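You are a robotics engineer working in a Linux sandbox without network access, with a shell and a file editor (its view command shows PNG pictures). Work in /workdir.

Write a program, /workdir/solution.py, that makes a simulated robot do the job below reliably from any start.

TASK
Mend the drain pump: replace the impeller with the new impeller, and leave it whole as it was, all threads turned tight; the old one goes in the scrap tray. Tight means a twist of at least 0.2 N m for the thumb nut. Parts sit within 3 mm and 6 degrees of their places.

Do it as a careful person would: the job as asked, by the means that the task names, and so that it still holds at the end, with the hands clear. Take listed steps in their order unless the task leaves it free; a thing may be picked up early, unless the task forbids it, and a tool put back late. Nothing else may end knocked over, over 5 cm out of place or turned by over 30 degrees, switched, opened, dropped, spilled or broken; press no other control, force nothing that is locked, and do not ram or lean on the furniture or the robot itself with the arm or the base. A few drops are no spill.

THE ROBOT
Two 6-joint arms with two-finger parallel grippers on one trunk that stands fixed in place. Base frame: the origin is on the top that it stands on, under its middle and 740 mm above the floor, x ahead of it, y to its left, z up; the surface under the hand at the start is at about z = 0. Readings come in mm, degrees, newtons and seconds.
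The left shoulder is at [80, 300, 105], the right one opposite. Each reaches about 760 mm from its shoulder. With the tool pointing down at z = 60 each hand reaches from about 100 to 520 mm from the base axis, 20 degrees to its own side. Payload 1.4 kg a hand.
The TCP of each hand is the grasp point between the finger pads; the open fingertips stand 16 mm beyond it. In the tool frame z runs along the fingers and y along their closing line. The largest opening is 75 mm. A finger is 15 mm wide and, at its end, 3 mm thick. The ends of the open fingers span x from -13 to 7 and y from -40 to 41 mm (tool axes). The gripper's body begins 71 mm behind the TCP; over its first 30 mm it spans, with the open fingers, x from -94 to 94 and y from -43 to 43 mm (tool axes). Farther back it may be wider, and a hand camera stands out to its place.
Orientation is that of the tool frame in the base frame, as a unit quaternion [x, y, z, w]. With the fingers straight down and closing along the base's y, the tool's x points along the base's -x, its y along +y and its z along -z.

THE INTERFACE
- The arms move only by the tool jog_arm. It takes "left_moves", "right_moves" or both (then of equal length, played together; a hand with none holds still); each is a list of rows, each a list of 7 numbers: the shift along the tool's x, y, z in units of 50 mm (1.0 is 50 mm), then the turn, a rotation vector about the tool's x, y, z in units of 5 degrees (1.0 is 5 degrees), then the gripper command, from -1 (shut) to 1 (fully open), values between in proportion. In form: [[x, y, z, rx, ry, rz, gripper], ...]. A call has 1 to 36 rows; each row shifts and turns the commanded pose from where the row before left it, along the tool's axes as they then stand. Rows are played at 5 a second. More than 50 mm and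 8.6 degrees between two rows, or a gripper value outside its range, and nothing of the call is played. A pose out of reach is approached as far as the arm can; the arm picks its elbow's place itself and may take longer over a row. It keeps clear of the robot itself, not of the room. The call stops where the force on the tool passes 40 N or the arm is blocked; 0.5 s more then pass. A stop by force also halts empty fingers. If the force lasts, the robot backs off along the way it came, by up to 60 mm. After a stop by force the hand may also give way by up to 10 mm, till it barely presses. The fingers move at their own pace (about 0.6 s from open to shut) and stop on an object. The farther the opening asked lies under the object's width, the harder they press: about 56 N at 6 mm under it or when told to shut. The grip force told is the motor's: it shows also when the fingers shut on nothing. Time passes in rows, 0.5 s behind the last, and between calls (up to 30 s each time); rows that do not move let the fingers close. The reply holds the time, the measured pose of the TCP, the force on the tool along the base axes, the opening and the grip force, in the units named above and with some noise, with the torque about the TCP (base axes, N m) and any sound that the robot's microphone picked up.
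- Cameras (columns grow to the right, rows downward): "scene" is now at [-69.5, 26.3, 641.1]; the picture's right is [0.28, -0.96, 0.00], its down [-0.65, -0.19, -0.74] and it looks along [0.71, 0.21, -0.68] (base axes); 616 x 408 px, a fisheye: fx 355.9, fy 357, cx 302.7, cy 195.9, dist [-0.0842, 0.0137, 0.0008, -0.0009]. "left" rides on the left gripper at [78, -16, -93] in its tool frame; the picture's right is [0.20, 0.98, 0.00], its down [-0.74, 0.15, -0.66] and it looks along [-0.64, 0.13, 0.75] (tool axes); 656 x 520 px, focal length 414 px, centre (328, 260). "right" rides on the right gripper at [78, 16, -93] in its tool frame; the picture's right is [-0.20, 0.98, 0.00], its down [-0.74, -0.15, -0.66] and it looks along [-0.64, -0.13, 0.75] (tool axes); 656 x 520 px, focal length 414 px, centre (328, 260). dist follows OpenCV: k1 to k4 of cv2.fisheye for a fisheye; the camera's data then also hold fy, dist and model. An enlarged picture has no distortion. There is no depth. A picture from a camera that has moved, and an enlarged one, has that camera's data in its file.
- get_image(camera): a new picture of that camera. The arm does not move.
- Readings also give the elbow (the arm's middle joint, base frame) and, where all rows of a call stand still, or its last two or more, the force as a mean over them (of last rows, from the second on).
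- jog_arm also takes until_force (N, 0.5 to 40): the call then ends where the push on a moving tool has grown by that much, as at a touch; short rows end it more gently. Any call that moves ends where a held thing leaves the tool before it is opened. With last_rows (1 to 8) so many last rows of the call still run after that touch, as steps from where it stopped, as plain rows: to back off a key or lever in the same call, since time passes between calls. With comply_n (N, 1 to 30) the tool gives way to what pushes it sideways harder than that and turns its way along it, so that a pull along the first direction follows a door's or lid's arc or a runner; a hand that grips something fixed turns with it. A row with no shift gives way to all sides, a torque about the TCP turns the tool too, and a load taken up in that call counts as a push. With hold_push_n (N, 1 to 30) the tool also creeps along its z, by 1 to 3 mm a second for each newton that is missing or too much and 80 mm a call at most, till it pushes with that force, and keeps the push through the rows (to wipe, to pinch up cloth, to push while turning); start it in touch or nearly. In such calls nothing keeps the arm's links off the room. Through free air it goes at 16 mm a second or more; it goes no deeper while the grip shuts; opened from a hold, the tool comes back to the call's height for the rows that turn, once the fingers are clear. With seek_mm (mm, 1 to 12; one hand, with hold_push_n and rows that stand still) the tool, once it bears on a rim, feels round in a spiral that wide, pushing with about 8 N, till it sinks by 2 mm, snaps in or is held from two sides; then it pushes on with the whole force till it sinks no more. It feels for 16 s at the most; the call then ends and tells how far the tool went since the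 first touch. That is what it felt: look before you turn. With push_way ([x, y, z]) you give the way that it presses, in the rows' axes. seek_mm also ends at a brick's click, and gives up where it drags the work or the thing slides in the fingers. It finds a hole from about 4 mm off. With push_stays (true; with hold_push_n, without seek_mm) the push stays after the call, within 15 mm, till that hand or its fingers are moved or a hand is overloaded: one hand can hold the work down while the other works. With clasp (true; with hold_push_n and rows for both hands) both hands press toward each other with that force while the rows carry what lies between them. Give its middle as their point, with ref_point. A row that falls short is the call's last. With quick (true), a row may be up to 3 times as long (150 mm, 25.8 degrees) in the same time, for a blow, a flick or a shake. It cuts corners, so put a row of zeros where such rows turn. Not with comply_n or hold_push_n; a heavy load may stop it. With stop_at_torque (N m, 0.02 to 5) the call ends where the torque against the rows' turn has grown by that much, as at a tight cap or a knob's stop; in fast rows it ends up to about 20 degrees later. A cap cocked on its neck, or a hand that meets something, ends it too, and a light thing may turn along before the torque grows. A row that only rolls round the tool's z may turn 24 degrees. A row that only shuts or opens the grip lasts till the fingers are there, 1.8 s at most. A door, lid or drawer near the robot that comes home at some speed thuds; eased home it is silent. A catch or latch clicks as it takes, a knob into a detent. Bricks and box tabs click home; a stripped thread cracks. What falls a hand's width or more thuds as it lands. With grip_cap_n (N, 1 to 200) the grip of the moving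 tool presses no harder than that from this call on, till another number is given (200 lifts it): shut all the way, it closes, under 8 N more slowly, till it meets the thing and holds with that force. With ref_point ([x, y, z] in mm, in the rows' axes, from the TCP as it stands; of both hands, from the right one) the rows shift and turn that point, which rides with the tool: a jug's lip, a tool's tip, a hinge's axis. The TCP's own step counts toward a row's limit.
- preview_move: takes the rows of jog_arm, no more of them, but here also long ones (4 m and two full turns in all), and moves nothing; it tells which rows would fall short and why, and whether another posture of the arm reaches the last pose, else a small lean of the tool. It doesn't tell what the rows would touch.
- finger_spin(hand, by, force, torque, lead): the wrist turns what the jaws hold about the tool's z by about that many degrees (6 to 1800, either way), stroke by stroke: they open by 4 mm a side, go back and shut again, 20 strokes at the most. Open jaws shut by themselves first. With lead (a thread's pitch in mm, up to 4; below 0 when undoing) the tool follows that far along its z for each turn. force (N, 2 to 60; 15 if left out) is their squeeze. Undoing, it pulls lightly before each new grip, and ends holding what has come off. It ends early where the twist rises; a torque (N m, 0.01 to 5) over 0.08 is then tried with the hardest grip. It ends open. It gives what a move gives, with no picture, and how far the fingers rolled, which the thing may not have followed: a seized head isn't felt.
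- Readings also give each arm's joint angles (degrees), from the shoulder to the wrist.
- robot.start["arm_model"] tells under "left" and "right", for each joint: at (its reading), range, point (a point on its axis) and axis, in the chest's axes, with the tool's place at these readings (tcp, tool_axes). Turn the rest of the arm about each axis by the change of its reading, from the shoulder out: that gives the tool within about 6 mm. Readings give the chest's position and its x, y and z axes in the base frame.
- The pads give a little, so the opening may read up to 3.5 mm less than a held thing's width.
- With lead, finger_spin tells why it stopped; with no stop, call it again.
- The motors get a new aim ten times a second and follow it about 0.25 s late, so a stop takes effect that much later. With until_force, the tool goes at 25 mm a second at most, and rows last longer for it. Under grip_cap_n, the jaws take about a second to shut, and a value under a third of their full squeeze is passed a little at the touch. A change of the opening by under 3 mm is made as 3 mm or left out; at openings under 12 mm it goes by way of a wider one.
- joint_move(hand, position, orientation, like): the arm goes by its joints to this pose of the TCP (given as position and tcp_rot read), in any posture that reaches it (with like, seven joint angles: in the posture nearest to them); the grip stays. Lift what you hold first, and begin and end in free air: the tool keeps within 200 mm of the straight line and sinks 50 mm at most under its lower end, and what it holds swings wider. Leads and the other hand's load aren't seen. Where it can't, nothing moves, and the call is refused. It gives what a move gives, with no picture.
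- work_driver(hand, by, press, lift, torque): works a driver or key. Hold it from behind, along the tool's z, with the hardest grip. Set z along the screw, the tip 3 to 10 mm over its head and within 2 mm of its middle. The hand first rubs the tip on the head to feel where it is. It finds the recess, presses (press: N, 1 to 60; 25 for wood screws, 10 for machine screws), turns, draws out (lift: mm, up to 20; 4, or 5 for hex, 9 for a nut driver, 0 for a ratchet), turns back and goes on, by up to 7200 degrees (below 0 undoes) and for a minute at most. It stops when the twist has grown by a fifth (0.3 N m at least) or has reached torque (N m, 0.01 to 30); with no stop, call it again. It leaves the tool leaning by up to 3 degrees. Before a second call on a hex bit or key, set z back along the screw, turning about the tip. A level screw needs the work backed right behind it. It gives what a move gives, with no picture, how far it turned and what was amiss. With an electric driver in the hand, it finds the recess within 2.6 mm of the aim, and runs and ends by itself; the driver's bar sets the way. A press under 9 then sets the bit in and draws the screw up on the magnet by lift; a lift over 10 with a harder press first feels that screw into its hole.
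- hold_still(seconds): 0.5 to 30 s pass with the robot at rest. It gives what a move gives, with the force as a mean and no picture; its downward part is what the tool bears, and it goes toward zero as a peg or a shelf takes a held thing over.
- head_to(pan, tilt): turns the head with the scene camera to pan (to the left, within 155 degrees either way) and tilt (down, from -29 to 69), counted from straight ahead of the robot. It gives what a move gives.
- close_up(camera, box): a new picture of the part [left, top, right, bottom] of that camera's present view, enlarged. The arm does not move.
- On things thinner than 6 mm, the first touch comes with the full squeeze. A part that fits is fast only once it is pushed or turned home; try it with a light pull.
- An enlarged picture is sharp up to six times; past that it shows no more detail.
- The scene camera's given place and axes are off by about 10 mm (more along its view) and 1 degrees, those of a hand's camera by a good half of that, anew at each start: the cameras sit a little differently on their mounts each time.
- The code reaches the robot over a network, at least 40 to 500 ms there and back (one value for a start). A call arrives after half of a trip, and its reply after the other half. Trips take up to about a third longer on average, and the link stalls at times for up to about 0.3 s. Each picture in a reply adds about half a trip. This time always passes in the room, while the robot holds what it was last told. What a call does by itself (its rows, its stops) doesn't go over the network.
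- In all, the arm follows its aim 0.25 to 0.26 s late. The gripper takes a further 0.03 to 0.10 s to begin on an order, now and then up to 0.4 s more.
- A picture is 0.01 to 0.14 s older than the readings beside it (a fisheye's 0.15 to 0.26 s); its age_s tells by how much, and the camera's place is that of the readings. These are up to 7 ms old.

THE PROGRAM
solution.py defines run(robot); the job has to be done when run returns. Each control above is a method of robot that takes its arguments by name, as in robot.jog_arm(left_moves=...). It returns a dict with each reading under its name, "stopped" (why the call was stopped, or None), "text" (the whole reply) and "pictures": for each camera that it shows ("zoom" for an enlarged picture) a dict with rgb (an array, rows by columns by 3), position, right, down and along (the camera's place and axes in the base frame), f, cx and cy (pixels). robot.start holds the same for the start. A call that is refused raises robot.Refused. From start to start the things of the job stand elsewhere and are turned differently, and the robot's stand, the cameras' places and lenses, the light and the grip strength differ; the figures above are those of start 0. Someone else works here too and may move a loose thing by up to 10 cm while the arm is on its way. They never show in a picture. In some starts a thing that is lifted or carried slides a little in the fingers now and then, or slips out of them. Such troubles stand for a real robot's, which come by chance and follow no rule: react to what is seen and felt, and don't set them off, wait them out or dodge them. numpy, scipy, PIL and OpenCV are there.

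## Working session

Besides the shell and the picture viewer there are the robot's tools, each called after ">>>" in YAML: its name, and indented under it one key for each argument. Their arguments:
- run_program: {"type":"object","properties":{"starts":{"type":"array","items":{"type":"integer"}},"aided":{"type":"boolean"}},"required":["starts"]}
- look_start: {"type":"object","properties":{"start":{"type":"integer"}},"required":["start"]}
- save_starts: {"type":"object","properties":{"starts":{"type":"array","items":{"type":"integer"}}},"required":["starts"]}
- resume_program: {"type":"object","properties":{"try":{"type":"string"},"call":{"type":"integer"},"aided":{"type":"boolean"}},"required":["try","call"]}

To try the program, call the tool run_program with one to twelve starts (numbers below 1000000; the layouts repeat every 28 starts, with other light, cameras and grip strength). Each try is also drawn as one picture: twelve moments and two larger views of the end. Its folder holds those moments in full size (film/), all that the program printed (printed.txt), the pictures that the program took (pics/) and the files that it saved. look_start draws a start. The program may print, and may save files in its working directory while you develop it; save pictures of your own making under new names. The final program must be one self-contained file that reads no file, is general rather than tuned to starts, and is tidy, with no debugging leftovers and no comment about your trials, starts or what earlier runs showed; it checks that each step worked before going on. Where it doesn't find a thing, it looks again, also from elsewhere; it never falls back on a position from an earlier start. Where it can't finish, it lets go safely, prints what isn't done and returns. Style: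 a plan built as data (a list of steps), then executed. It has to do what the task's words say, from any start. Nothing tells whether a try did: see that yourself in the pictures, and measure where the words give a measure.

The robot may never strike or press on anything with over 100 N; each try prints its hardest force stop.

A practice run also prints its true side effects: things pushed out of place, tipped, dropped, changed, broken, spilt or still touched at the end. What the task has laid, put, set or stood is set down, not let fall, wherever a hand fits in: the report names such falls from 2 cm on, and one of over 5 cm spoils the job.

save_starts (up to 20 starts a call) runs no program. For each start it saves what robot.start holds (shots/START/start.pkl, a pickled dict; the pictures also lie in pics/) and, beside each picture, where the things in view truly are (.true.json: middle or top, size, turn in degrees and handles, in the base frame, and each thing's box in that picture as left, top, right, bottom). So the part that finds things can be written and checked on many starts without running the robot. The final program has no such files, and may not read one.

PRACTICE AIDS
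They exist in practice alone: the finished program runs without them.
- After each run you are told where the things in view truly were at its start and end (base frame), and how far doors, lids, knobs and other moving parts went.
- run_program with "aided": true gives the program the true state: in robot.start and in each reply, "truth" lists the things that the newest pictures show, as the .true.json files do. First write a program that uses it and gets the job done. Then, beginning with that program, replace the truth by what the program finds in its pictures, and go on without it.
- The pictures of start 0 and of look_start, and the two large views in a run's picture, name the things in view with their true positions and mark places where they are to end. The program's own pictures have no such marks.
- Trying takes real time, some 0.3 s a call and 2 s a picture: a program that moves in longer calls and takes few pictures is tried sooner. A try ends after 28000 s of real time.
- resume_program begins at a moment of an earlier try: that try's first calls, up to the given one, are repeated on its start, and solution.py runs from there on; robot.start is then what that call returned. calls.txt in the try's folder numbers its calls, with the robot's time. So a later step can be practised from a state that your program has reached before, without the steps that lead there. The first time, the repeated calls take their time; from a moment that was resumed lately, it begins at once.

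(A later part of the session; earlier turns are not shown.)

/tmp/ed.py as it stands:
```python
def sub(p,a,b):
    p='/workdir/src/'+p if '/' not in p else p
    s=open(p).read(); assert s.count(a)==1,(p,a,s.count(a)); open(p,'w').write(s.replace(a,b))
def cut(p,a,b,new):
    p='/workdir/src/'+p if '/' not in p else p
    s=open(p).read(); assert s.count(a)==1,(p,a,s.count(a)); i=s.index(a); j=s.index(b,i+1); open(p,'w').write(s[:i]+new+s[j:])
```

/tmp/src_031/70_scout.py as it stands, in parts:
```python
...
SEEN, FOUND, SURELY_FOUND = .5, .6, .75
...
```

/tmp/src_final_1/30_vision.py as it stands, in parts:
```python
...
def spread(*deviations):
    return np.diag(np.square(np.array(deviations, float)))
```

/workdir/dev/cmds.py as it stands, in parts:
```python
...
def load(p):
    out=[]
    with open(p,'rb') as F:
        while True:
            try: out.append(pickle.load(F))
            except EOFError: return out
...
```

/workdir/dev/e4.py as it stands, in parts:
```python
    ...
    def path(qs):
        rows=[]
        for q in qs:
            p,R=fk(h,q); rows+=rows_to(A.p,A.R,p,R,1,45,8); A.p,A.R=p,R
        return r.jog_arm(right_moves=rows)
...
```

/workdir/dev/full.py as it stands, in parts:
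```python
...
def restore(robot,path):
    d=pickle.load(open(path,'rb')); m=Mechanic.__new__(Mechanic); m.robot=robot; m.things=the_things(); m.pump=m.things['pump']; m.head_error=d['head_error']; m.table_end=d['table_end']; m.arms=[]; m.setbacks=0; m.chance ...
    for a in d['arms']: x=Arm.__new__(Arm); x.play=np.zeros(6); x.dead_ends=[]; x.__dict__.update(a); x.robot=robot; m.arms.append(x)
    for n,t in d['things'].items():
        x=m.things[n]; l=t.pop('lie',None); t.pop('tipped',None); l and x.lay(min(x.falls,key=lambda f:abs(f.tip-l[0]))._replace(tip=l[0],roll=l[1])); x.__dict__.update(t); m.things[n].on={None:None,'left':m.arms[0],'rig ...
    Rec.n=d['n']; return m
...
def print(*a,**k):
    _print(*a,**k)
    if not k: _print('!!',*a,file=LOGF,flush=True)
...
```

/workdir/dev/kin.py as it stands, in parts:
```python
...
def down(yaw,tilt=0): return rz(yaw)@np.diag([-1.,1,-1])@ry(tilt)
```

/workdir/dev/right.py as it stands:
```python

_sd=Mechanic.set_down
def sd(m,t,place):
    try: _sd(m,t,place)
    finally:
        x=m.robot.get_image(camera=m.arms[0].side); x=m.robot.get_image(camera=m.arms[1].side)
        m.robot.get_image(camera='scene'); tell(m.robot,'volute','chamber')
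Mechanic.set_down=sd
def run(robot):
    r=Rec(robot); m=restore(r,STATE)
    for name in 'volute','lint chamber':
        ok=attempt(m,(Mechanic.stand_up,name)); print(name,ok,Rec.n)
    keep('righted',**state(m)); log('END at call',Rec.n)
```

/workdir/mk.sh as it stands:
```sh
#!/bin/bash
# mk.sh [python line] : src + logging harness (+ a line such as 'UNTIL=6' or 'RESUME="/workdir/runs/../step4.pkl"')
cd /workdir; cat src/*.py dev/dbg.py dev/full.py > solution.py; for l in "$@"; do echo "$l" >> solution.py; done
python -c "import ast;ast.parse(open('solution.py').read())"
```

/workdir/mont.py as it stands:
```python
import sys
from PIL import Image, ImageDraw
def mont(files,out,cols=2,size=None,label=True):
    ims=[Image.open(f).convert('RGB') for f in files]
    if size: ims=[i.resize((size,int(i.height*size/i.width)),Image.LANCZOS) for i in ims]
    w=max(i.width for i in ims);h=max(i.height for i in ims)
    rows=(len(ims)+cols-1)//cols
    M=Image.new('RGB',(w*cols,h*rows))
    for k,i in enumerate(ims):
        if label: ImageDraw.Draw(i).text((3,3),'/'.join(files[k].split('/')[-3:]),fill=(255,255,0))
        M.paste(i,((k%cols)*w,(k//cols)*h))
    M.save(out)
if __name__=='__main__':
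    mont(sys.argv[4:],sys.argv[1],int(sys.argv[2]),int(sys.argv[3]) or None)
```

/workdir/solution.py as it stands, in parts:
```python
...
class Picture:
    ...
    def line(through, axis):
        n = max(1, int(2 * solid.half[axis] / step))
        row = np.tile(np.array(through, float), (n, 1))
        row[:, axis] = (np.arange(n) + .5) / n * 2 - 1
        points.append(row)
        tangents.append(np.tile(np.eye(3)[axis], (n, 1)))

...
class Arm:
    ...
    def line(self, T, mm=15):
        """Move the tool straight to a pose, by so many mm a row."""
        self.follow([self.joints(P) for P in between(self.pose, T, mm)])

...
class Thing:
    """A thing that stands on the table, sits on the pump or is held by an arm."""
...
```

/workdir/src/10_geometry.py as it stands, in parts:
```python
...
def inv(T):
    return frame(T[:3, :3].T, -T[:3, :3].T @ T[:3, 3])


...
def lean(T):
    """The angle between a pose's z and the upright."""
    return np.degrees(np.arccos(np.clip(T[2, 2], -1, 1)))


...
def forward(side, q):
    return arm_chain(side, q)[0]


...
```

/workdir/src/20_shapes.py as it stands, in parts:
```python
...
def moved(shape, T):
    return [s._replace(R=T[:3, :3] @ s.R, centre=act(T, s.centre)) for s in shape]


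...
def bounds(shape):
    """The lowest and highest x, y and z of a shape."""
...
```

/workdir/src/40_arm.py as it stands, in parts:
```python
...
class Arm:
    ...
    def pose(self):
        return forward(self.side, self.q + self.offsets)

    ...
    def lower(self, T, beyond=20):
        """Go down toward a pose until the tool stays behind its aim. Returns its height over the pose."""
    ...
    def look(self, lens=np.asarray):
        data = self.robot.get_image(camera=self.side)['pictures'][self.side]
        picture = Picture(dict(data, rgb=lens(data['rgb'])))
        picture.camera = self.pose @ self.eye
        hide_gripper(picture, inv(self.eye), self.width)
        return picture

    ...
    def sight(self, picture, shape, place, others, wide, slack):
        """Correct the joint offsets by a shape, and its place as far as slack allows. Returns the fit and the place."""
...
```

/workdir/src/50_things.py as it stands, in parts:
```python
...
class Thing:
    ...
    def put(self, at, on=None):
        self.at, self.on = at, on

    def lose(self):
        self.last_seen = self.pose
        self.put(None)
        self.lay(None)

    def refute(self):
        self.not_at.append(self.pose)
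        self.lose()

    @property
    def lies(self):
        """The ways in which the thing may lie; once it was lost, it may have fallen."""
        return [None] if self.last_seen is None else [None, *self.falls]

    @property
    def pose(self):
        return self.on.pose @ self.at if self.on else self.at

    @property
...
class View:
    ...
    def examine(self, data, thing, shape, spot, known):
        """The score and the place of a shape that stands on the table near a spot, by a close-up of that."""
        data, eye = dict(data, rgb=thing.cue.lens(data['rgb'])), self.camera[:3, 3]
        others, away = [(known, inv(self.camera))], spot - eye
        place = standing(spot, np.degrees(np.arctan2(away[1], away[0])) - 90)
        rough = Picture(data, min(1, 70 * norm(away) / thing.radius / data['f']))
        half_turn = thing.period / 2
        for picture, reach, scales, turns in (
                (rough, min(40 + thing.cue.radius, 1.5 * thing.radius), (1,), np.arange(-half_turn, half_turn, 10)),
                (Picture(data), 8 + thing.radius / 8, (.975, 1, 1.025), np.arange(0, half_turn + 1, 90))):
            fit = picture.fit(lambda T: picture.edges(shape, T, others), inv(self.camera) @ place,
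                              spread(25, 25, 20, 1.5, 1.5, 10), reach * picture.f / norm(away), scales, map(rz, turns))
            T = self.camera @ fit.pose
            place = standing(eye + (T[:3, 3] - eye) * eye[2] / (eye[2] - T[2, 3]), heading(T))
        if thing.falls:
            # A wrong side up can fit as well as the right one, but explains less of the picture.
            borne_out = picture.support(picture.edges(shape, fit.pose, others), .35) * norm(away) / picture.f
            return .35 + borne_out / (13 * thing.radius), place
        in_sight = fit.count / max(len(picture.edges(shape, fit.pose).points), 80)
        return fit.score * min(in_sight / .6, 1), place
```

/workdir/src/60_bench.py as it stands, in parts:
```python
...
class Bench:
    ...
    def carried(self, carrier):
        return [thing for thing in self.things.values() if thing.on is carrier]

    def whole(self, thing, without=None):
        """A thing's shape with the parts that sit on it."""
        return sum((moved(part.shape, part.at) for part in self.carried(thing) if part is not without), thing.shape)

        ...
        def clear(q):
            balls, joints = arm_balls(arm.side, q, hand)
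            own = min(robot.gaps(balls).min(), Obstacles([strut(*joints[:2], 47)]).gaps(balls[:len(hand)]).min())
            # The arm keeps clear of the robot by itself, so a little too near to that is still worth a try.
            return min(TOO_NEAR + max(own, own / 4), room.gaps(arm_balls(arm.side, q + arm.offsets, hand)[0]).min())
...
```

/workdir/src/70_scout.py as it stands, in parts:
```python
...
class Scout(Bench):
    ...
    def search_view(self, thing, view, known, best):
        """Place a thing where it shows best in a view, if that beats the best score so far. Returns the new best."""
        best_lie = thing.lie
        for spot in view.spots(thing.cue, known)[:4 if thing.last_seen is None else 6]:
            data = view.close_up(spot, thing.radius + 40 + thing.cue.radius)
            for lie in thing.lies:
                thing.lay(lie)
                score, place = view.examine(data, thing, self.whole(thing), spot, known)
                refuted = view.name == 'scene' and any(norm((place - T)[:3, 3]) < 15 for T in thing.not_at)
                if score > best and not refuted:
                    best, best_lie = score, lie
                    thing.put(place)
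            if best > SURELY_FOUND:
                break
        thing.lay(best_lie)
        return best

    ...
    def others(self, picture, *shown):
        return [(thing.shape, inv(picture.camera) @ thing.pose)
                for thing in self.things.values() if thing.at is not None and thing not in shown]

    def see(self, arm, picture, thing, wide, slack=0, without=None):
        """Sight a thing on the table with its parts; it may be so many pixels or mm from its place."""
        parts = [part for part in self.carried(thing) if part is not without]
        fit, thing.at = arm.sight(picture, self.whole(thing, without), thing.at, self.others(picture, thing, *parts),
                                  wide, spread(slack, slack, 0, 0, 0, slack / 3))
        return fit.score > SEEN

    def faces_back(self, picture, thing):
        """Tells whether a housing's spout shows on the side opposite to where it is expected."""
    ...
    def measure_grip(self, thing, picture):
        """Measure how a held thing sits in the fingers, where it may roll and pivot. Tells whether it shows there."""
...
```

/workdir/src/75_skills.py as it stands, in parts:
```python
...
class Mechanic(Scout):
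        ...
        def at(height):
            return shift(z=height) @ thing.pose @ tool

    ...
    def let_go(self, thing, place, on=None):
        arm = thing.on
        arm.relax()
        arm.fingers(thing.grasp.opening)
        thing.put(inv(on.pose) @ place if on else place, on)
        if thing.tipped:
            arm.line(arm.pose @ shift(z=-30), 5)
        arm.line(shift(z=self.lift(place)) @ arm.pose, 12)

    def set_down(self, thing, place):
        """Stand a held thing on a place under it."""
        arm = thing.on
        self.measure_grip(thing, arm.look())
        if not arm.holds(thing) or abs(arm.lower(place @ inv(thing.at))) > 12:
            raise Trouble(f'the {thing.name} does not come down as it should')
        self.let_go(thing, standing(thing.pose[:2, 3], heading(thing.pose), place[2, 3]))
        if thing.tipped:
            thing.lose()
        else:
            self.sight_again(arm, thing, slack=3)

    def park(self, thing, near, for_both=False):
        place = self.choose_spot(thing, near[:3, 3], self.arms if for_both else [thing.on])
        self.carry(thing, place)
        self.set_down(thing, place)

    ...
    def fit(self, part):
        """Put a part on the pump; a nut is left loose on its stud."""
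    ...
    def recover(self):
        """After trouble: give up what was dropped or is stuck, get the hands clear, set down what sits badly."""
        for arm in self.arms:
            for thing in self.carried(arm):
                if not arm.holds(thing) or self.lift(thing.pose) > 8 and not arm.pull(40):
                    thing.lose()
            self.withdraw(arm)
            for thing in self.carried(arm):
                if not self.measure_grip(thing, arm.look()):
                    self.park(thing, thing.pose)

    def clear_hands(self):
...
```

View /workdir/runs/046_start20/film.png

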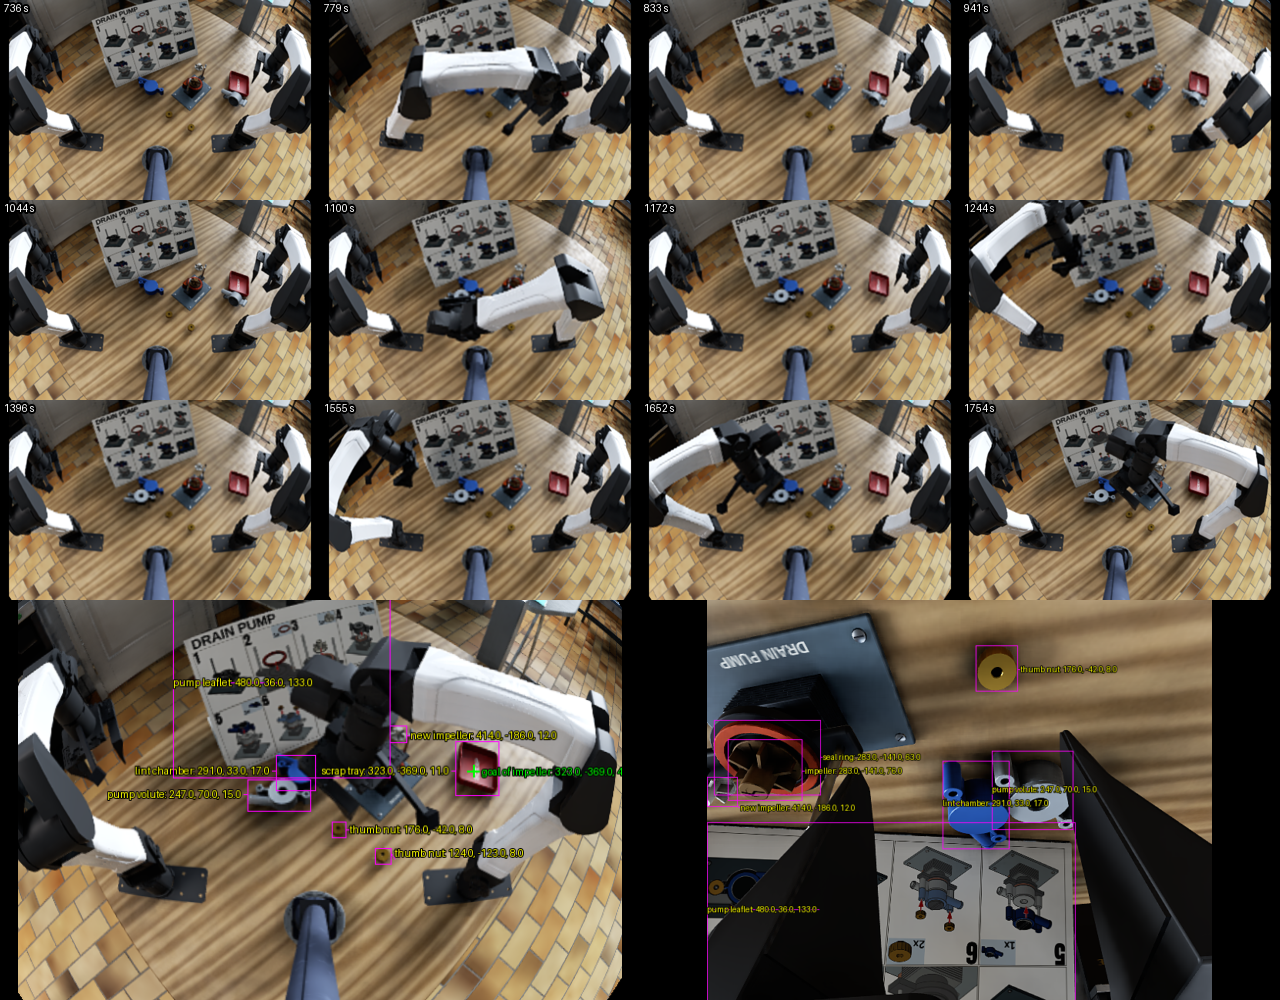

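```bash
cd /workdir
sed -i "s/for name in 'volute','lint chamber':/for name in ORDER:/" dev/right.py; ./mk.sh; cat dev/right.py >> solution.py; echo 'STATE="/workdir/runs/044_start20/end.pkl"; ORDER=["lint chamber"]; TRIES=4' >> solution.py
```

```text
(no output)
```

>>> resume_program:
  try: "runs/044_start20"
  call: 391
  aided: true

```text
start 20: the program ran to its end; ended at 954 s after 110 calls; force stops 0; side effects: dp chamber is still touched; picture: runs/047_start20/film.png
truly, at the start (base frame, mm): pump volute middle [287.0, -146.0, 80.0], turned -45.0 degrees; lint chamber middle [278.0, -136.0, 112.0], turned -45.0 degrees; new impeller middle [414.0, -186.0, 12.0], turned -67.0 degrees; thumb nut middle [250.0, -109.0, 132.0], turned -45.0 degrees; thumb nut middle [315.0, -174.0, 132.0], turned -45.0 degrees; scrap top [323.0, -369.0, 4.0], turned -18.0 degrees; scrap tray middle [323.0, -369.0, 11.0], turned -18.0 degrees; pump leaflet middle [480.0, 36.0, 133.0], turned -62.0 degrees
truly, at the end (base frame, mm): seal ring middle [283.0, -141.0, 63.0], turned -45.0 degrees; pump volute middle [237.0, -315.0, 25.0], turned 45.0 degrees; lint chamber middle [304.0, 403.0, 62.0], turned 147.0 degrees; new impeller middle [414.0, -186.0, 12.0], turned -67.0 degrees; thumb nut middle [176.0, -42.0, 8.0], turned 30.0 degrees; thumb nut middle [124.0, -123.0, 8.0], turned 96.0 degrees; impeller middle [283.0, -141.0, 76.0], turned -45.0 degrees; scrap top [323.0, -369.0, 4.0], turned -18.0 degrees; scrap tray middle [323.0, -369.0, 11.0], turned -18.0 degrees; pump leaflet middle [480.0, 36.0, 133.0], turned -62.0 degrees
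stand up lint chamber: the lint chamber does not come down as it should
stand up lint chamber: the lint chamber does not come down as it should
stand up lint chamber: the lint chamber does not come down as it should
stand up lint chamber: the lint chamber does not come down as it should
lint chamber False 501
```

```bash
cd /workdir && cp /tmp/final_1.py solution.py && grep -vE "^   fit|^#[0-9]+ (get_image|close_up|head_to)" runs/047_start20/log.txt | cut -c1-200 | head -120
```

```text
==== STEP 99 stand up lint chamber at call 391 t736.5 wall 772
  > stand_up lint chamber
  > search_view lint chamber right  
  < search_view 0.6
#393 t742.6 jog_ar r n24 [215.8, -220.1, 168.6] F [0.9, -2.5, -1.3] [0.04, 0.01, 0.07] w 75.1 0.0 
  > search_view lint chamber right  
  < search_view 0.6
#398 t776.2 jog_ar r n24 [226.1, -394.9, 149.3] F [-1.5, 1.6, -3.1] [0.11, -0.01, 0.09] w 75.1 0.1 
#399 t782.2 jog_ar l n26 [272.0, 179.8, 170.6] F [-4.3, 4.2, -4.2] [0.03, -0.08, -0.02] w 75.1 0.1 
  > search_view lint chamber left  
  < search_view 0.7317927165418457
  > choose_righting lint chamber
  < choose_righting ['left', Hold(yaw=180, tilt=np.float64(22.5), roll=0, turn=np.float64(72.5))]
  > come_down left lint chamber 
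#402 t796.0 jog_ar l n5 [287.2, 33.8, 83.4] F [2.2, -1.0, 1.7] [0.15, 0.05, 0.01] w 75.1 0.1 
#403 t797.1 joint_ l n0 [287.7, 34.2, 83.4] F [-1.2, -0.1, 0.4] [-0.01, 0.05, -0.02] w 75.1 0.0 {'like': [44.8, 13.1, 0.0, 99.0, 59.8, 66.3, -69.7]}
#405 t800.3 jog_ar l n2 [293.5, 33.6, 62.8] F [3.0, -4.5, 2.1] [0.19, 0.04, 0.08] w 75.1 0.0 
#407 t804.3 jog_ar l n4 [294.3, 31.4, 32.9] F [-1.5, 1.8, 2.5] [0.04, 0.01, -0.01] w 75.1 0.0 
#409 t808.0 jog_ar l n1 [292.7, 30.3, 33.0] F [1.1, 0.4, -0.3] [0.06, -0.01, -0.02] w 75.1 0.1 
#410 t809.0 jog_ar l n1 [290.9, 28.8, 33.1] F [-0.8, 2.0, -0.6] [0.0, -0.03, -0.03] w 75.1 0.0 
#411 t810.6 jog_ar l n1 [290.7, 28.3, 33.1] F [1.5, 1.0, 1.6] [0.02, 0.11, -0.05] w 55.1 52.9 
#412 t811.5 jog_ar l n1 [288.9, 30.3, 36.8] F [0.9, 0.4, -3.9] [-0.09, -0.04, -0.08] w 55.1 53.2 
  > lift_off left lint chamber 
#413 t813.7 jog_ar l n7 [290.0, 31.1, 83.2] F [-1.2, 0.5, -3.2] [-0.05, -0.1, -0.01] w 55.1 53.0 
  > choose_spin lint chamber  
  < choose_spin [np.float64(57.425576770817614), (array([290., 390.,   0.]), -30)]
  > carry lint chamber 
#415 t829.9 jog_ar l n36 [267.5, 321.0, 257.3] F [0.4, -1.7, 1.5] [0.03, 0.12, 0.01] w 55.1 52.9 
#416 t834.0 jog_ar l n17 [289.7, 410.0, 135.8] F [0.6, -1.2, 0.6] [0.08, 0.03, -0.03] w 55.1 53.7 
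#417 t835.0 joint_ l n0 [289.6, 409.6, 135.0] F [0.5, 0.1, -0.9] [-0.02, -0.05, -0.02] w 55.1 53.1 {'like': [-64.9, -10.4, 0.0, 136.6, 55.8, 34.8, 85.0]}
  > set_down lint chamber 
#419 t843.3 jog_ar l n1 [289.9, 409.3, 127.9] F [-0.3, 0.0, 0.9] [-0.04, 0.07, 0.0] w 55.1 53.2 
#420 t844.3 jog_ar l n1 [290.0, 410.6, 124.9] F [1.5, -2.6, 0.4] [-0.07, 0.1, 0.03] w 55.1 52.6 
#421 t845.2 jog_ar l n1 [289.7, 409.6, 120.1] F [-0.4, 0.8, 1.3] [-0.04, 0.1, 0.01] w 55.1 52.3 
#422 t846.1 jog_ar l n1 [289.7, 409.7, 109.6] F [-1.0, -0.7, 1.7] [-0.02, 0.09, -0.02] w 55.1 53.2 
#423 t847.0 jog_ar l n1 [289.8, 409.8, 98.8] F [-0.4, -0.1, 1.7] [-0.01, 0.08, -0.01] w 55.1 53.4 
#424 t848.0 jog_ar l n1 [289.2, 409.4, 88.3] F [0.5, 0.0, 1.7] [-0.1, 0.07, -0.04] w 55.1 52.8 
#425 t848.9 jog_ar l n1 [290.1, 410.7, 84.7] F [-1.1, -2.3, 0.8] [0.0, 0.09, -0.01] w 55.1 53.3 
#426 t849.8 jog_ar l n1 [289.9, 410.4, 82.0] F [-0.8, 0.5, 2.2] [-0.04, 0.07, -0.06] w 55.1 52.7 
#427 t850.7 jog_ar l n1 [289.3, 409.9, 76.5] F [-0.7, 0.1, 1.9] [-0.04, 0.12, -0.01] w 55.1 52.0 
#428 t851.7 jog_ar l n1 [290.4, 411.9, 72.6] F [-0.5, -0.3, 1.5] [-0.02, 0.1, -0.02] w 55.1 53.2 
#429 t852.6 jog_ar l n1 [289.7, 410.7, 70.4] F [-0.7, 0.5, 1.3] [-0.04, 0.1, -0.03] w 55.1 53.1 
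#430 t853.5 jog_ar l n1 [290.9, 411.0, 69.2] F [-0.4, -3.2, 5.0] [0.07, 0.14, 0.01] w 55.1 53.3 
   TRUTH [('pump volute', [237.0, -315.0, 25.0], 45.0, 90), ('lint chamber', [303.0, 403.0, 62.0], 149.0, 102)]
!! stand up lint chamber: the lint chamber does not come down as it should
  > recover
#434 t855.4 jog_ar l n1 [289.9, 410.1, 76.0] F [0.3, 0.7, -5.3] [-0.03, -0.07, 0.05] w 55.1 52.9 
  > withdraw left
#435 t857.5 jog_ar l n7 [290.3, 409.2, 139.6] F [1.5, -2.2, -3.4] [0.02, -0.07, 0.07] w 55.1 53.2 
  > withdraw right
  > stand_up lint chamber
  > choose_spin lint chamber  
  < choose_spin [np.float64(57.473190337914154), (array([290., 390.,   0.]), -30)]
  > carry lint chamber 
#437 t865.1 jog_ar l n1 [290.8, 410.9, 140.4] F [-0.1, 0.0, -1.7] [-0.05, -0.02, -0.02] w 55.1 53.2 
#438 t866.1 joint_ l n0 [290.6, 410.8, 140.0] F [-0.4, -0.6, 0.4] [-0.04, -0.04, 0.03] w 55.1 52.9 {'like': [-65.1, -10.1, 0.0, 135.9, 56.4, 33.7, 83.7]}
  > set_down lint chamber 
#440 t873.9 jog_ar l n1 [289.1, 410.1, 132.4] F [1.2, -0.6, 1.4] [-0.07, 0.07, 0.01] w 55.1 53.0 
#441 t874.9 jog_ar l n1 [288.9, 411.7, 128.8] F [-0.8, -0.8, 3.1] [-0.07, 0.11, -0.01] w 55.1 52.9 
#442 t875.8 jog_ar l n1 [288.9, 410.9, 124.4] F [0.8, 2.6, 1.2] [-0.05, 0.01, -0.05] w 55.1 52.7 
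#443 t876.7 jog_ar l n1 [289.1, 409.9, 115.2] F [-1.1, 0.4, 1.3] [-0.03, 0.02, -0.04] w 55.1 52.8 
#444 t877.6 jog_ar l n1 [288.9, 410.1, 102.2] F [-0.8, -3.1, 0.3] [0.01, 0.13, 0.03] w 55.1 52.9 
#445 t878.6 jog_ar l n1 [289.4, 411.8, 93.6] F [-1.5, 0.5, 1.7] [-0.02, 0.05, -0.01] w 55.1 52.8 
#446 t879.5 jog_ar l n1 [289.1, 411.6, 91.2] F [-0.5, -0.6, 0.9] [-0.02, 0.08, 0.01] w 55.1 53.1 
#447 t880.6 jog_ar l n1 [288.7, 412.4, 85.8] F [0.1, -2.8, 1.0] [0.01, 0.07, 0.04] w 55.1 52.7 
#448 t881.8 jog_ar l n1 [289.2, 411.6, 82.4] F [-3.0, 2.6, 1.5] [-0.01, 0.07, -0.07] w 55.1 52.9 
#449 t882.7 jog_ar l n1 [289.3, 411.6, 78.5] F [0.1, -0.9, 2.2] [-0.03, 0.06, -0.01] w 55.1 53.1 
#450 t883.6 jog_ar l n1 [289.0, 410.3, 74.2] F [-1.2, 0.0, 1.2] [-0.04, 0.04, -0.02] w 55.1 52.8 
#451 t884.5 jog_ar l n1 [289.6, 410.7, 70.2] F [-0.7, -0.2, 1.1] [-0.04, 0.03, 0.01] w 55.1 53.1 
#452 t885.5 jog_ar l n1 [290.2, 410.6, 69.5] F [-1.2, 0.1, 3.1] [0.0, 0.2, -0.01] w 55.1 52.8 
#453 t886.5 jog_ar l n1 [291.5, 410.7, 68.7] F [-2.2, 2.9, 3.6] [0.03, 0.18, -0.06] w 55.1 53.4 
   TRUTH [('pump volute', [237.0, -315.0, 25.0], 45.0, 90), ('lint chamber', [304.0, 402.0, 62.0], 148.0, 101)]
!! stand up lint chamber: the lint chamber does not come down as it should
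  > recover
#457 t888.4 jog_ar l n1 [291.3, 409.4, 77.3] F [-1.0, 1.8, -6.0] [0.05, -0.15, 0.03] w 55.1 52.1 
  > withdraw left
#458 t890.5 jog_ar l n7 [291.9, 409.2, 139.5] F [0.5, 0.2, -3.2] [0.02, -0.1, 0.05] w 55.1 53.2 
  > withdraw right
  > stand_up lint chamber
  > choose_spin lint chamber  
  < choose_spin [np.float64(57.55740654886344), (array([290., 390.,   0.]), -30)]
  > carry lint chamber 
#460 t898.6 jog_ar l n1 [290.8, 411.0, 138.9] F [1.3, -0.2, -2.0] [-0.02, -0.08, 0.0] w 55.1 53.0 
#461 t899.6 joint_ l n0 [291.0, 410.7, 138.5] F [0.5, 0.0, -0.4] [-0.04, -0.08, 0.01] w 55.1 53.4 {'like': [-65.2, -9.6, 0.0, 136.2, 56.1, 33.3, 83.8]}
  > set_down lint chamber 
#463 t907.8 jog_ar l n1 [289.7, 410.3, 131.6] F [0.4, -1.1, 0.9] [-0.05, 0.07, 0.01] w 55.1 53.2 
#464 t908.7 jog_ar l n1 [289.1, 411.2, 127.3] F [-1.6, 1.2, 0.4] [-0.04, 0.05, -0.04] w 55.1 52.7 
#465 t909.6 jog_ar l n1 [289.7, 412.2, 123.3] F [1.2, -3.4, 1.4] [-0.07, 0.15, 0.06] w 55.1 52.8 
#466 t910.5 jog_ar l n1 [288.9, 410.2, 113.6] F [-0.4, 0.0, 1.4] [-0.05, 0.08, 0.02] w 55.1 52.3 
#467 t911.5 jog_ar l n1 [288.8, 411.2, 102.4] F [-0.8, 3.2, 0.0] [-0.06, 0.14, 0.0] w 55.1 53.4 
#468 t912.4 jog_ar l n1 [289.1, 410.5, 92.5] F [-0.8, 0.5, 0.9] [-0.01, 0.08, -0.02] w 55.1 53.1 
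#469 t913.3 jog_ar l n1 [289.2, 411.6, 89.5] F [-0.8, 0.3, 1.4] [0.01, 0.07, -0.01] w 55.1 53.0 
#470 t914.2 jog_ar l n1 [289.3, 410.1, 84.7] F [-2.5, 1.2, 1.3] [-0.01, 0.05, 0.0] w 55.1 53.2 
#471 t915.1 jog_ar l n1 [289.5, 410.6, 80.5] F [-1.8, -2.0, 0.9] [-0.1, 0.11, 0.04] w 55.1 53.3 
#472 t916.1 jog_ar l n1 [288.8, 410.4, 76.7] F [0.5, -0.3, 2.9] [-0.1, 0.08, 0.03] w 55.1 52.7 
#473 t917.0 jog_ar l n1 [288.8, 411.7, 72.0] F [-0.2, -0.4, 2.2] [-0.05, 0.07, -0.04] w 55.1 53.0 
#474 t917.9 jog_ar l n1 [288.5, 411.2, 69.5] F [1.3, -0.3, 2.6] [0.02, 0.16, 0.03] w 55.1 52.7 
#475 t918.9 jog_ar l n1 [289.9, 411.7, 69.2] F [0.7, -1.2, 4.1] [0.02, 0.15, 0.02] w 55.1 53.0 
   TRUTH [('pump volute', [237.0, -315.0, 25.0], 45.0, 90), ('lint chamber', [303.0, 403.0, 62.0], 149.0, 101)]
!! stand up lint chamber: the lint chamber does not come down as it should
  > recover
#479 t920.7 jog_ar l n1 [289.8, 410.5, 77.1] F [-0.6, 1.6, -6.4] [0.07, -0.13, 0.0] w 55.1 52.5 
  > withdraw left
#480 t922.9 jog_ar l n7 [289.5, 408.7, 139.6] F [0.7, 0.5, -4.4] [0.0, -0.04, 0.04] w 55.1 53.2 
  > withdraw right
  > stand_up lint chamber
  > choose_spin lint chamber  
  < choose_spin [np.float64(57.399272160904935), (array([290., 390.,   0.]), -30)]
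  > carry lint chamber 
#482 t931.2 jog_ar l n1 [290.5, 409.6, 139.7] F [-1.0, 5.0, -0.5] [-0.11, -0.05, -0.07] w 55.1 52.5 
#483 t932.1 joint_ l n0 [290.5, 409.4, 139.2] F [0.0, 0.9, -0.4] [-0.03, -0.08, -0.02] w 55.1 52.7 {'like': [-65.2, -10.1, 0.0, 136.6, 55.8, 33.0, 83.3]}
  > set_down lint chamber 
#485 t940.6 jog_ar l n1 [290.4, 410.2, 131.7] F [0.2, -4.0, 0.4] [0.0, -0.11, 0.04] w 55.1 53.1 
#486 t941.5 jog_ar l n1 [291.3, 410.4, 130.0] F [-1.7, 0.8, 0.5] [-0.03, 0.06, 0.02] w 55.1 52.4 
#487 t942.5 jog_ar l n1 [289.9, 408.8, 123.2] F [-2.2, 4.3, 0.9] [0.01, 0.1, -0.07] w 55.1 53.6 
#488 t943.4 jog_ar l n1 [289.5, 409.6, 115.0] F [-0.7, -0.5, 1.1] [-0.03, 0.07, -0.02] w 55.1 53.1 
#489 t944.4 jog_ar l n1 [289.7, 410.2, 104.6] F [-1.4, 0.2, 1.8] [-0.04, 0.02, -0.07] w 55.1 52.7 
#490 t945.3 jog_ar l n1 [289.9, 410.8, 94.9] F [0.6, -0.1, 1.8] [-0.06, 0.06, -0.03] w 55.1 52.5 
#491 t946.2 jog_ar l n1 [289.9, 410.2, 90.3] F [-1.0, -0.1, 1.0] [0.0, 0.03, -0.04] w 55.1 53.2 
#492 t947.1 jog_ar l n1 [289.7, 410.4, 85.2] F [0.1, 1.4, 0.1] [-0.07, 0.07, 0.0] w 55.1 53.0 
```

```bash
cd /workdir && cmp solution.py /tmp/final_1.py && echo "solution.py = final_1"; grep -E "^   fit" runs/047_start20/log.txt | tail -32 | cut -c1-170; ls runs/047_start20/ | tr '\n' ' ' | cut -c1-1500; ls runs/047_start20/pics | tr '\n' ' ' | cut -c1-900
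```

```text
solution.py = final_1
   fit 397.1 examine score 0.00 n 0 moved [0. 0. 0. 0. 0. 0.] sd [25.  25.  20.   1.5  1.5 10. ] 0.7s
   fit 397.1 examine score 0.00 n 0 moved [0. 0. 0. 0. 0. 0.] sd [25.  25.  20.   1.5  1.5 10. ] 0.1s
   fit 401.1 examine score 0.54 n 158 moved [-0.07  2.15  2.78 -0.05  0.31 55.89] sd [2.75 1.77 2.7  1.17 0.88 0.76] 1.4s
   fit 401.1 examine score 0.37 n 384 moved [   0.48   -0.46    0.17    0.69   -0.02 -179.59] sd [1.22 0.8  1.31 0.69 0.55 0.35] 1.2s
   fit 401.1 examine score 0.88 n 155 moved [ 0.55 -0.59 -0.71  0.81 -1.57 56.89] sd [2.39 1.48 2.42 1.03 0.89 0.72] 1.4s
   fit 401.1 examine score 0.79 n 352 moved [  3.51   2.09  -3.28  -4.32  -0.38 179.38] sd [0.82 0.6  0.91 0.49 0.43 0.29] 1.2s
   fit 401.1 examine score 0.34 n 185 moved [ -0.52  -5.69  -7.89  -0.14  -0.14 -62.95] sd [2.75 1.74 2.75 1.28 1.26 1.26] 1.4s
   fit 401.1 examine score 0.18 n 460 moved [-0.92  2.75 -3.55 -0.02 -0.33 -2.24] sd [1.24 0.86 1.37 0.88 0.84 0.76] 1.3s
   fit 401.1 examine score 0.37 n 173 moved [  1.06   8.17   7.51  -0.29   0.05 120.2 ] sd [2.36 1.7  2.5  1.38 1.27 1.5 ] 1.5s
   fit 401.1 examine score 0.24 n 332 moved [-1.77  2.66  2.8   0.03  0.02  1.06] sd [1.37 1.27 1.59 1.26 1.1  1.19] 1.2s
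   fit 404.1 sight score 0.23 n 328 moved [ 4.29  0.45  4.04 -1.18 -0.48  0.58] sd [1.14 0.54 0.94 0.78 0.54 0.21] 0.2s
   fit 404.2 sight score 0.75 n 350 moved [-3.91 -4.88  3.38 -0.68  3.07 -0.08] sd [0.41 0.19 0.34 0.33 0.26 0.13] 1.3s
   fit 406.1 sight score 0.69 n 434 moved [-1.62 -1.22 -0.35  0.02  0.41  0.35] sd [0.35 0.14 0.23 0.23 0.17 0.12] 0.2s
   fit 406.2 sight score 0.70 n 435 moved [-2.12 -1.18 -0.39 -0.02  0.11  0.42] sd [0.27 0.14 0.2  0.26 0.17 0.12] 1.5s
   fit 408.1 sight score 0.64 n 551 moved [-2.47  1.36 -1.64  0.13  0.23 -0.29] sd [0.17 0.12 0.12 0.22 0.14 0.1 ] 0.3s
   fit 408.2 sight score 0.65 n 552 moved [-2.46  1.36 -1.64  0.13  0.22 -0.29] sd [0.16 0.11 0.12 0.22 0.14 0.1 ] 1.6s
   fit 414.1 measure score 0.67 n 490 moved [-1.91 -0.92  0.36 -0.43  0.56 -0.03] sd [0.16 0.12 0.11 0.24 0.12 0.1 ] 0.3s
   fit 414.2 measure score 0.67 n 490 moved [-1.95 -0.95  0.35 -0.5   0.6  -0.03] sd [0.16 0.12 0.11 0.24 0.12 0.1 ] 6.7s
   fit 418.1 measure score 0.62 n 495 moved [-0.21  0.12 -0.07 -0.06  0.53 -0.37] sd [0.14 0.21 0.15 0.14 0.11 0.23] 0.3s
   fit 418.2 measure score 0.74 n 493 moved [ 0.12  0.25 -0.89  0.15  0.12  0.22] sd [0.13 0.22 0.16 0.16 0.11 0.23] 6.7s
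   fit 436.1 measure score 0.62 n 494 moved [-0.25  0.08 -0.34  0.03  0.42 -0.04] sd [0.15 0.21 0.2  0.15 0.17 0.22] 0.2s
   fit 436.2 measure score 0.63 n 494 moved [-0.33 -0.05  0.93 -0.21  0.43 -0.73] sd [0.14 0.21 0.15 0.14 0.11 0.23] 6.0s
   fit 439.1 measure score 0.64 n 496 moved [-0.38 -0.07 -0.37 -0.02  0.58 -0.08] sd [0.13 0.2  0.17 0.14 0.11 0.22] 0.3s
   fit 439.2 measure score 0.65 n 495 moved [-0.39 -0.1  -0.38 -0.06  0.59 -0.17] sd [0.13 0.2  0.17 0.14 0.11 0.22] 6.2s
   fit 459.1 measure score 0.62 n 495 moved [-0.05 -0.01  0.02 -0.04  0.05 -0.12] sd [0.13 0.2  0.17 0.14 0.11 0.21] 0.3s
   fit 459.2 measure score 0.63 n 494 moved [ 0.14 -0.23  1.66 -0.33 -0.49 -0.61] sd [0.15 0.22 0.15 0.15 0.11 0.24] 6.5s
   fit 462.1 measure score 0.64 n 495 moved [-0.01 -0.01 -0.02  0.01  0.01  0.06] sd [0.13 0.19 0.17 0.14 0.11 0.21] 0.3s
   fit 462.2 measure score 0.63 n 495 moved [-0.01 -0.01 -0.02  0.01  0.01  0.07] sd [0.13 0.2  0.17 0.14 0.11 0.22] 6.6s
   fit 481.1 measure score 0.62 n 495 moved [-0.05  0.04 -0.01  0.    0.06 -0.1 ] sd [0.13 0.19 0.17 0.13 0.11 0.21] 0.3s
   fit 481.2 measure score 0.63 n 494 moved [ 0.18 -0.11  1.7  -0.27 -0.5  -0.64] sd [0.15 0.21 0.15 0.14 0.11 0.22] 6.6s
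   fit 484.1 measure score 0.65 n 494 moved [-0.   -0.12  0.   -0.06  0.01  0.09] sd [0.13 0.2  0.17 0.14 0.11 0.21] 0.3s
   fit 484.2 measure score 0.74 n 492 moved [ 0.58 -0.02  0.77 -0.02 -0.95  0.19] sd [0.13 0.21 0.16 0.15 0.11 0.22] 6.9s
calls.pkl calls.txt film film.png fit0395_1.jpg fit0396_1.jpg fit0397_1.jpg fit0401_1.jpg fit0404_1.jpg fit0404_2.jpg fit0406_1.jpg fit0406_2.jpg fit0408_1.jpg fit0408_2.jpg fit0414_1.jpg fit0414_2.jpg fit0418_1.jpg fit0418_2.jpg fit0436_1.jpg fit0436_2.jpg fit0439_1.jpg fit0439_2.jpg fit0459_1.jpg fit0459_2.jpg fit0462_1.jpg fit0462_2.jpg fit0481_1.jpg fit0481_2.jpg fit0484_1.jpg fit0484_2.jpg follow.pkl log.txt pics printed.txt righted.pkl sight.pkl solution.py step99.pkl 
439_scene.json 439_scene.png 440_right.json 440_right.png 442_right.json 442_right.png 443_zoom.json 443_zoom.png 444_zoom.json 444_zoom.png 445_zoom.json 445_zoom.png 449_left.json 449_left.png 450_zoom.json 450_zoom.png 453_left.json 453_left.png 455_left.json 455_left.png 457_left.json 457_left.png 463_left.json 463_left.png 468_left.json 468_left.png 481_left.json 481_left.png 482_right.json 482_right.png 483_scene.json 483_scene.png 486_left.json 486_left.png 489_left.json 489_left.png 504_left.json 504_left.png 505_right.json 505_right.png 506_scene.json 506_scene.png 509_left.json 509_left.png 512_left.json 512_left.png 526_left.json 526_left.png 527_right.json 527_right.png 528_scene.json 528_scene.png 531_left.json 531_left.png 534_left.json 534_left.png 549_left.json 549_left.png 550_right.json 550_right.png 551_scene.json 551_scene.png 
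```

```bash
cd /workdir && python - <<'EOF'
import sys; sys.path.insert(0,'/workdir/dev'); from offline import *
m=restore('/workdir/runs/047_start20/righted.pkl'); a=m.arms[0]; t=m.things['lint chamber']
print(a.offsets,a.q,'\n',a.pose,'\n',forward('left',a.q)[:3,3],'\nthing',t.pose,lean(t.pose),t.lie[:2],t.box)
print('body',t.pose@t.body, lean(t.pose@t.body))
print('lowest',bounds(moved(t.shape,t.pose))[2])
m0=restore('/workdir/runs/044_start20/end.pkl'); print(m0.arms[0].offsets)
def loadall(p):
    out=[]
    with open(p,'rb') as F:
        while True:
            try: out.append(pickle.load(F))
            except EOFError: return out
for s in loadall('/workdir/runs/047_start20/sight.pkl'): print(s['n'],s['offsets'],forward('left',a.q+s['offsets'])[:3,3])
print('pump',m.pump.at[:3,3])
EOF
python mont.py /tmp/m.png 3 520 runs/047_start20/fit0408_2.jpg runs/047_start20/fit0418_2.jpg runs/047_start20/pics/483_scene.png
```

```text
[ 1.46 -1.55  1.55  2.64  5.48  0.07] [-65.21   0.79 146.61  34.17  32.52  84.18] 
 [[  0.53  -0.5    0.69 283.23]
 [ -0.31  -0.87  -0.39 395.32]
 [  0.79  -0.01  -0.61  53.96]
 [  0.     0.     0.     1.  ]] 
 [291.8 411.3  68.8] 
thing [[  0.87   0.5   -0.02 292.72]
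 [ -0.5    0.87   0.   390.59]
 [  0.02   0.01   1.   -15.57]
 [  0.     0.     0.     1.  ]] 1.1418877591588619 (np.float64(107.5), 360) [[-30.54  30.45]
 [-27.6   27.6 ]
 [  0.   123.42]]
body [[ -0.24   0.5    0.83 279.1 ]
 [  0.15   0.87  -0.47 397.76]
 [ -0.96   0.01  -0.28  44.65]
 [  0.     0.     0.     1.  ]] 106.48438671074727
lowest [-15.61 107.85]
[ 1.6  -1.33  1.45  0.63  2.37  0.56]
404 [ 1.79 -1.21  1.67  1.95  5.1   0.7 ] [284.77 394.97  53.5 ]
406 [ 1.78 -1.43  1.83  2.3   5.22  0.1 ] [283.69 393.3   53.43]
408 [ 1.45 -1.55  1.55  2.64  5.48  0.05] [283.21 395.34  53.96]
pump [ 276.   -139.41    0.  ]
```

View /tmp/m.png

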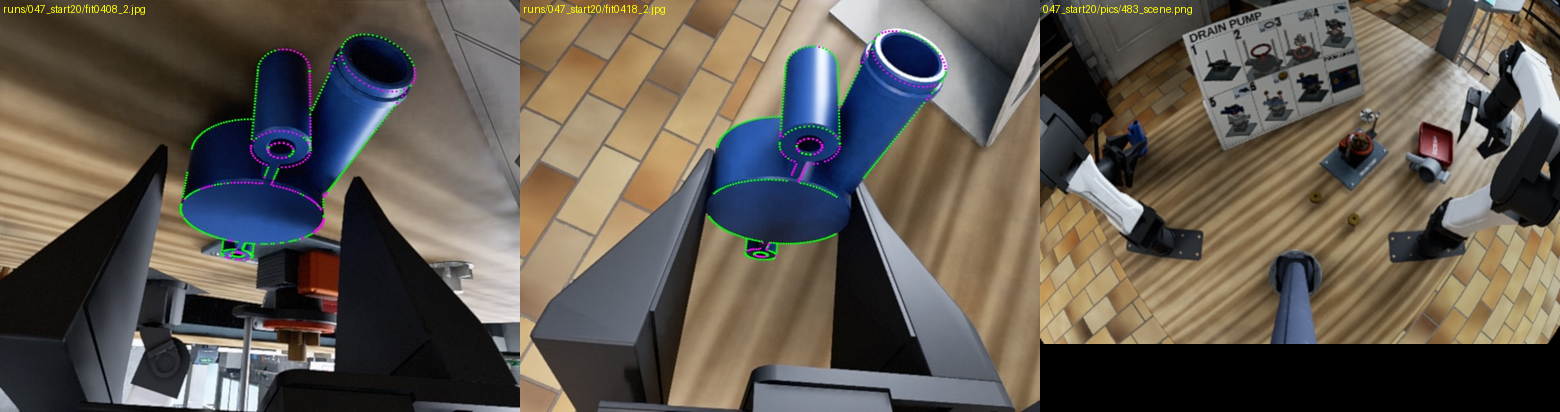

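```bash
cd /workdir && cat > /tmp/e4.py <<'EOF'
from ed import *
cut('70_scout.py','''        """Sight a thing on the table with its parts;''','''        return fit.score > SEEN

    def faces_back''','''        """Sight a thing on the table with its parts; it may be so many pixels or mm off, and lean if it fell."""
        parts = [part for part in self.carried(thing) if part is not without]
        leans = min(slack, 3) * thing.may_have_fallen
        fit, thing.at = arm.sight(picture, self.whole(thing, without), thing.at, self.others(picture, thing, *parts),
                                  wide, spread(slack, slack, leans / 2, leans, leans, slack / 3))
''')
cut('50_things.py','''    def lies(self):''','''    @property
    def pose''','''    def may_have_fallen(self):
        """Whether it was lost since it was last set down."""
        return self.last_seen is not None and len(self.falls) > 0

''')
sub('70_scout.py','for lie in thing.lies:','for lie in [None, *thing.falls] if thing.may_have_fallen else [None]:')
sub('70_scout.py','[:4 if thing.last_seen is None else 6]','[:6 if thing.may_have_fallen else 4]')
sub('50_things.py','(13 * thing.radius)','(7 * (thing.radius + thing.cue.radius))')
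sub('75_skills.py','''        thing.put(inv(on.pose) @ place if on else place, on)
''','''        thing.put(inv(on.pose) @ place if on else place, on)
        thing.last_seen = None
''')
sub('75_skills.py','abs(arm.lower(place @ inv(thing.at))) > 12:','abs(arm.lower(place @ inv(thing.at))) > (20 if thing.tipped else 12):')
sub('75_skills.py','''                if not self.measure_grip(thing, arm.look()):
                    self.park(thing, thing.pose)
''','''                if not self.measure_grip(thing, arm.look()) or self.setbacks % 5 == 4:
                    self.park(thing, thing.pose)
                    thing.lose()
''')
sub('75_skills.py','''"""After trouble: give up what was dropped or is stuck, get the hands clear, set down what sits badly."""''',
'''"""After trouble: give up what was dropped or is stuck, and get the hands clear.

        What sits badly in the fingers, or keeps making trouble, is set down to be looked at anew.
        """''')
EOF
PYTHONPATH=dev python /tmp/e4.py; grep -n "def lose" -A5 src/50_things.py; grep -n "def park" -A5 src/75_skills.py
```

```text
91:    def lose(self):
92-        self.last_seen = self.pose
93-        self.put(None)
94-        self.lay(None)
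95-
96-    def refute(self):
140:    def park(self, thing, near, for_both=False):
141-        place = self.choose_spot(thing, near[:3, 3], self.arms if for_both else [thing.on])
142-        self.carry(thing, place)
143-        self.set_down(thing, place)
144-
145-    def fetch(self, thing, goal, spins):
```

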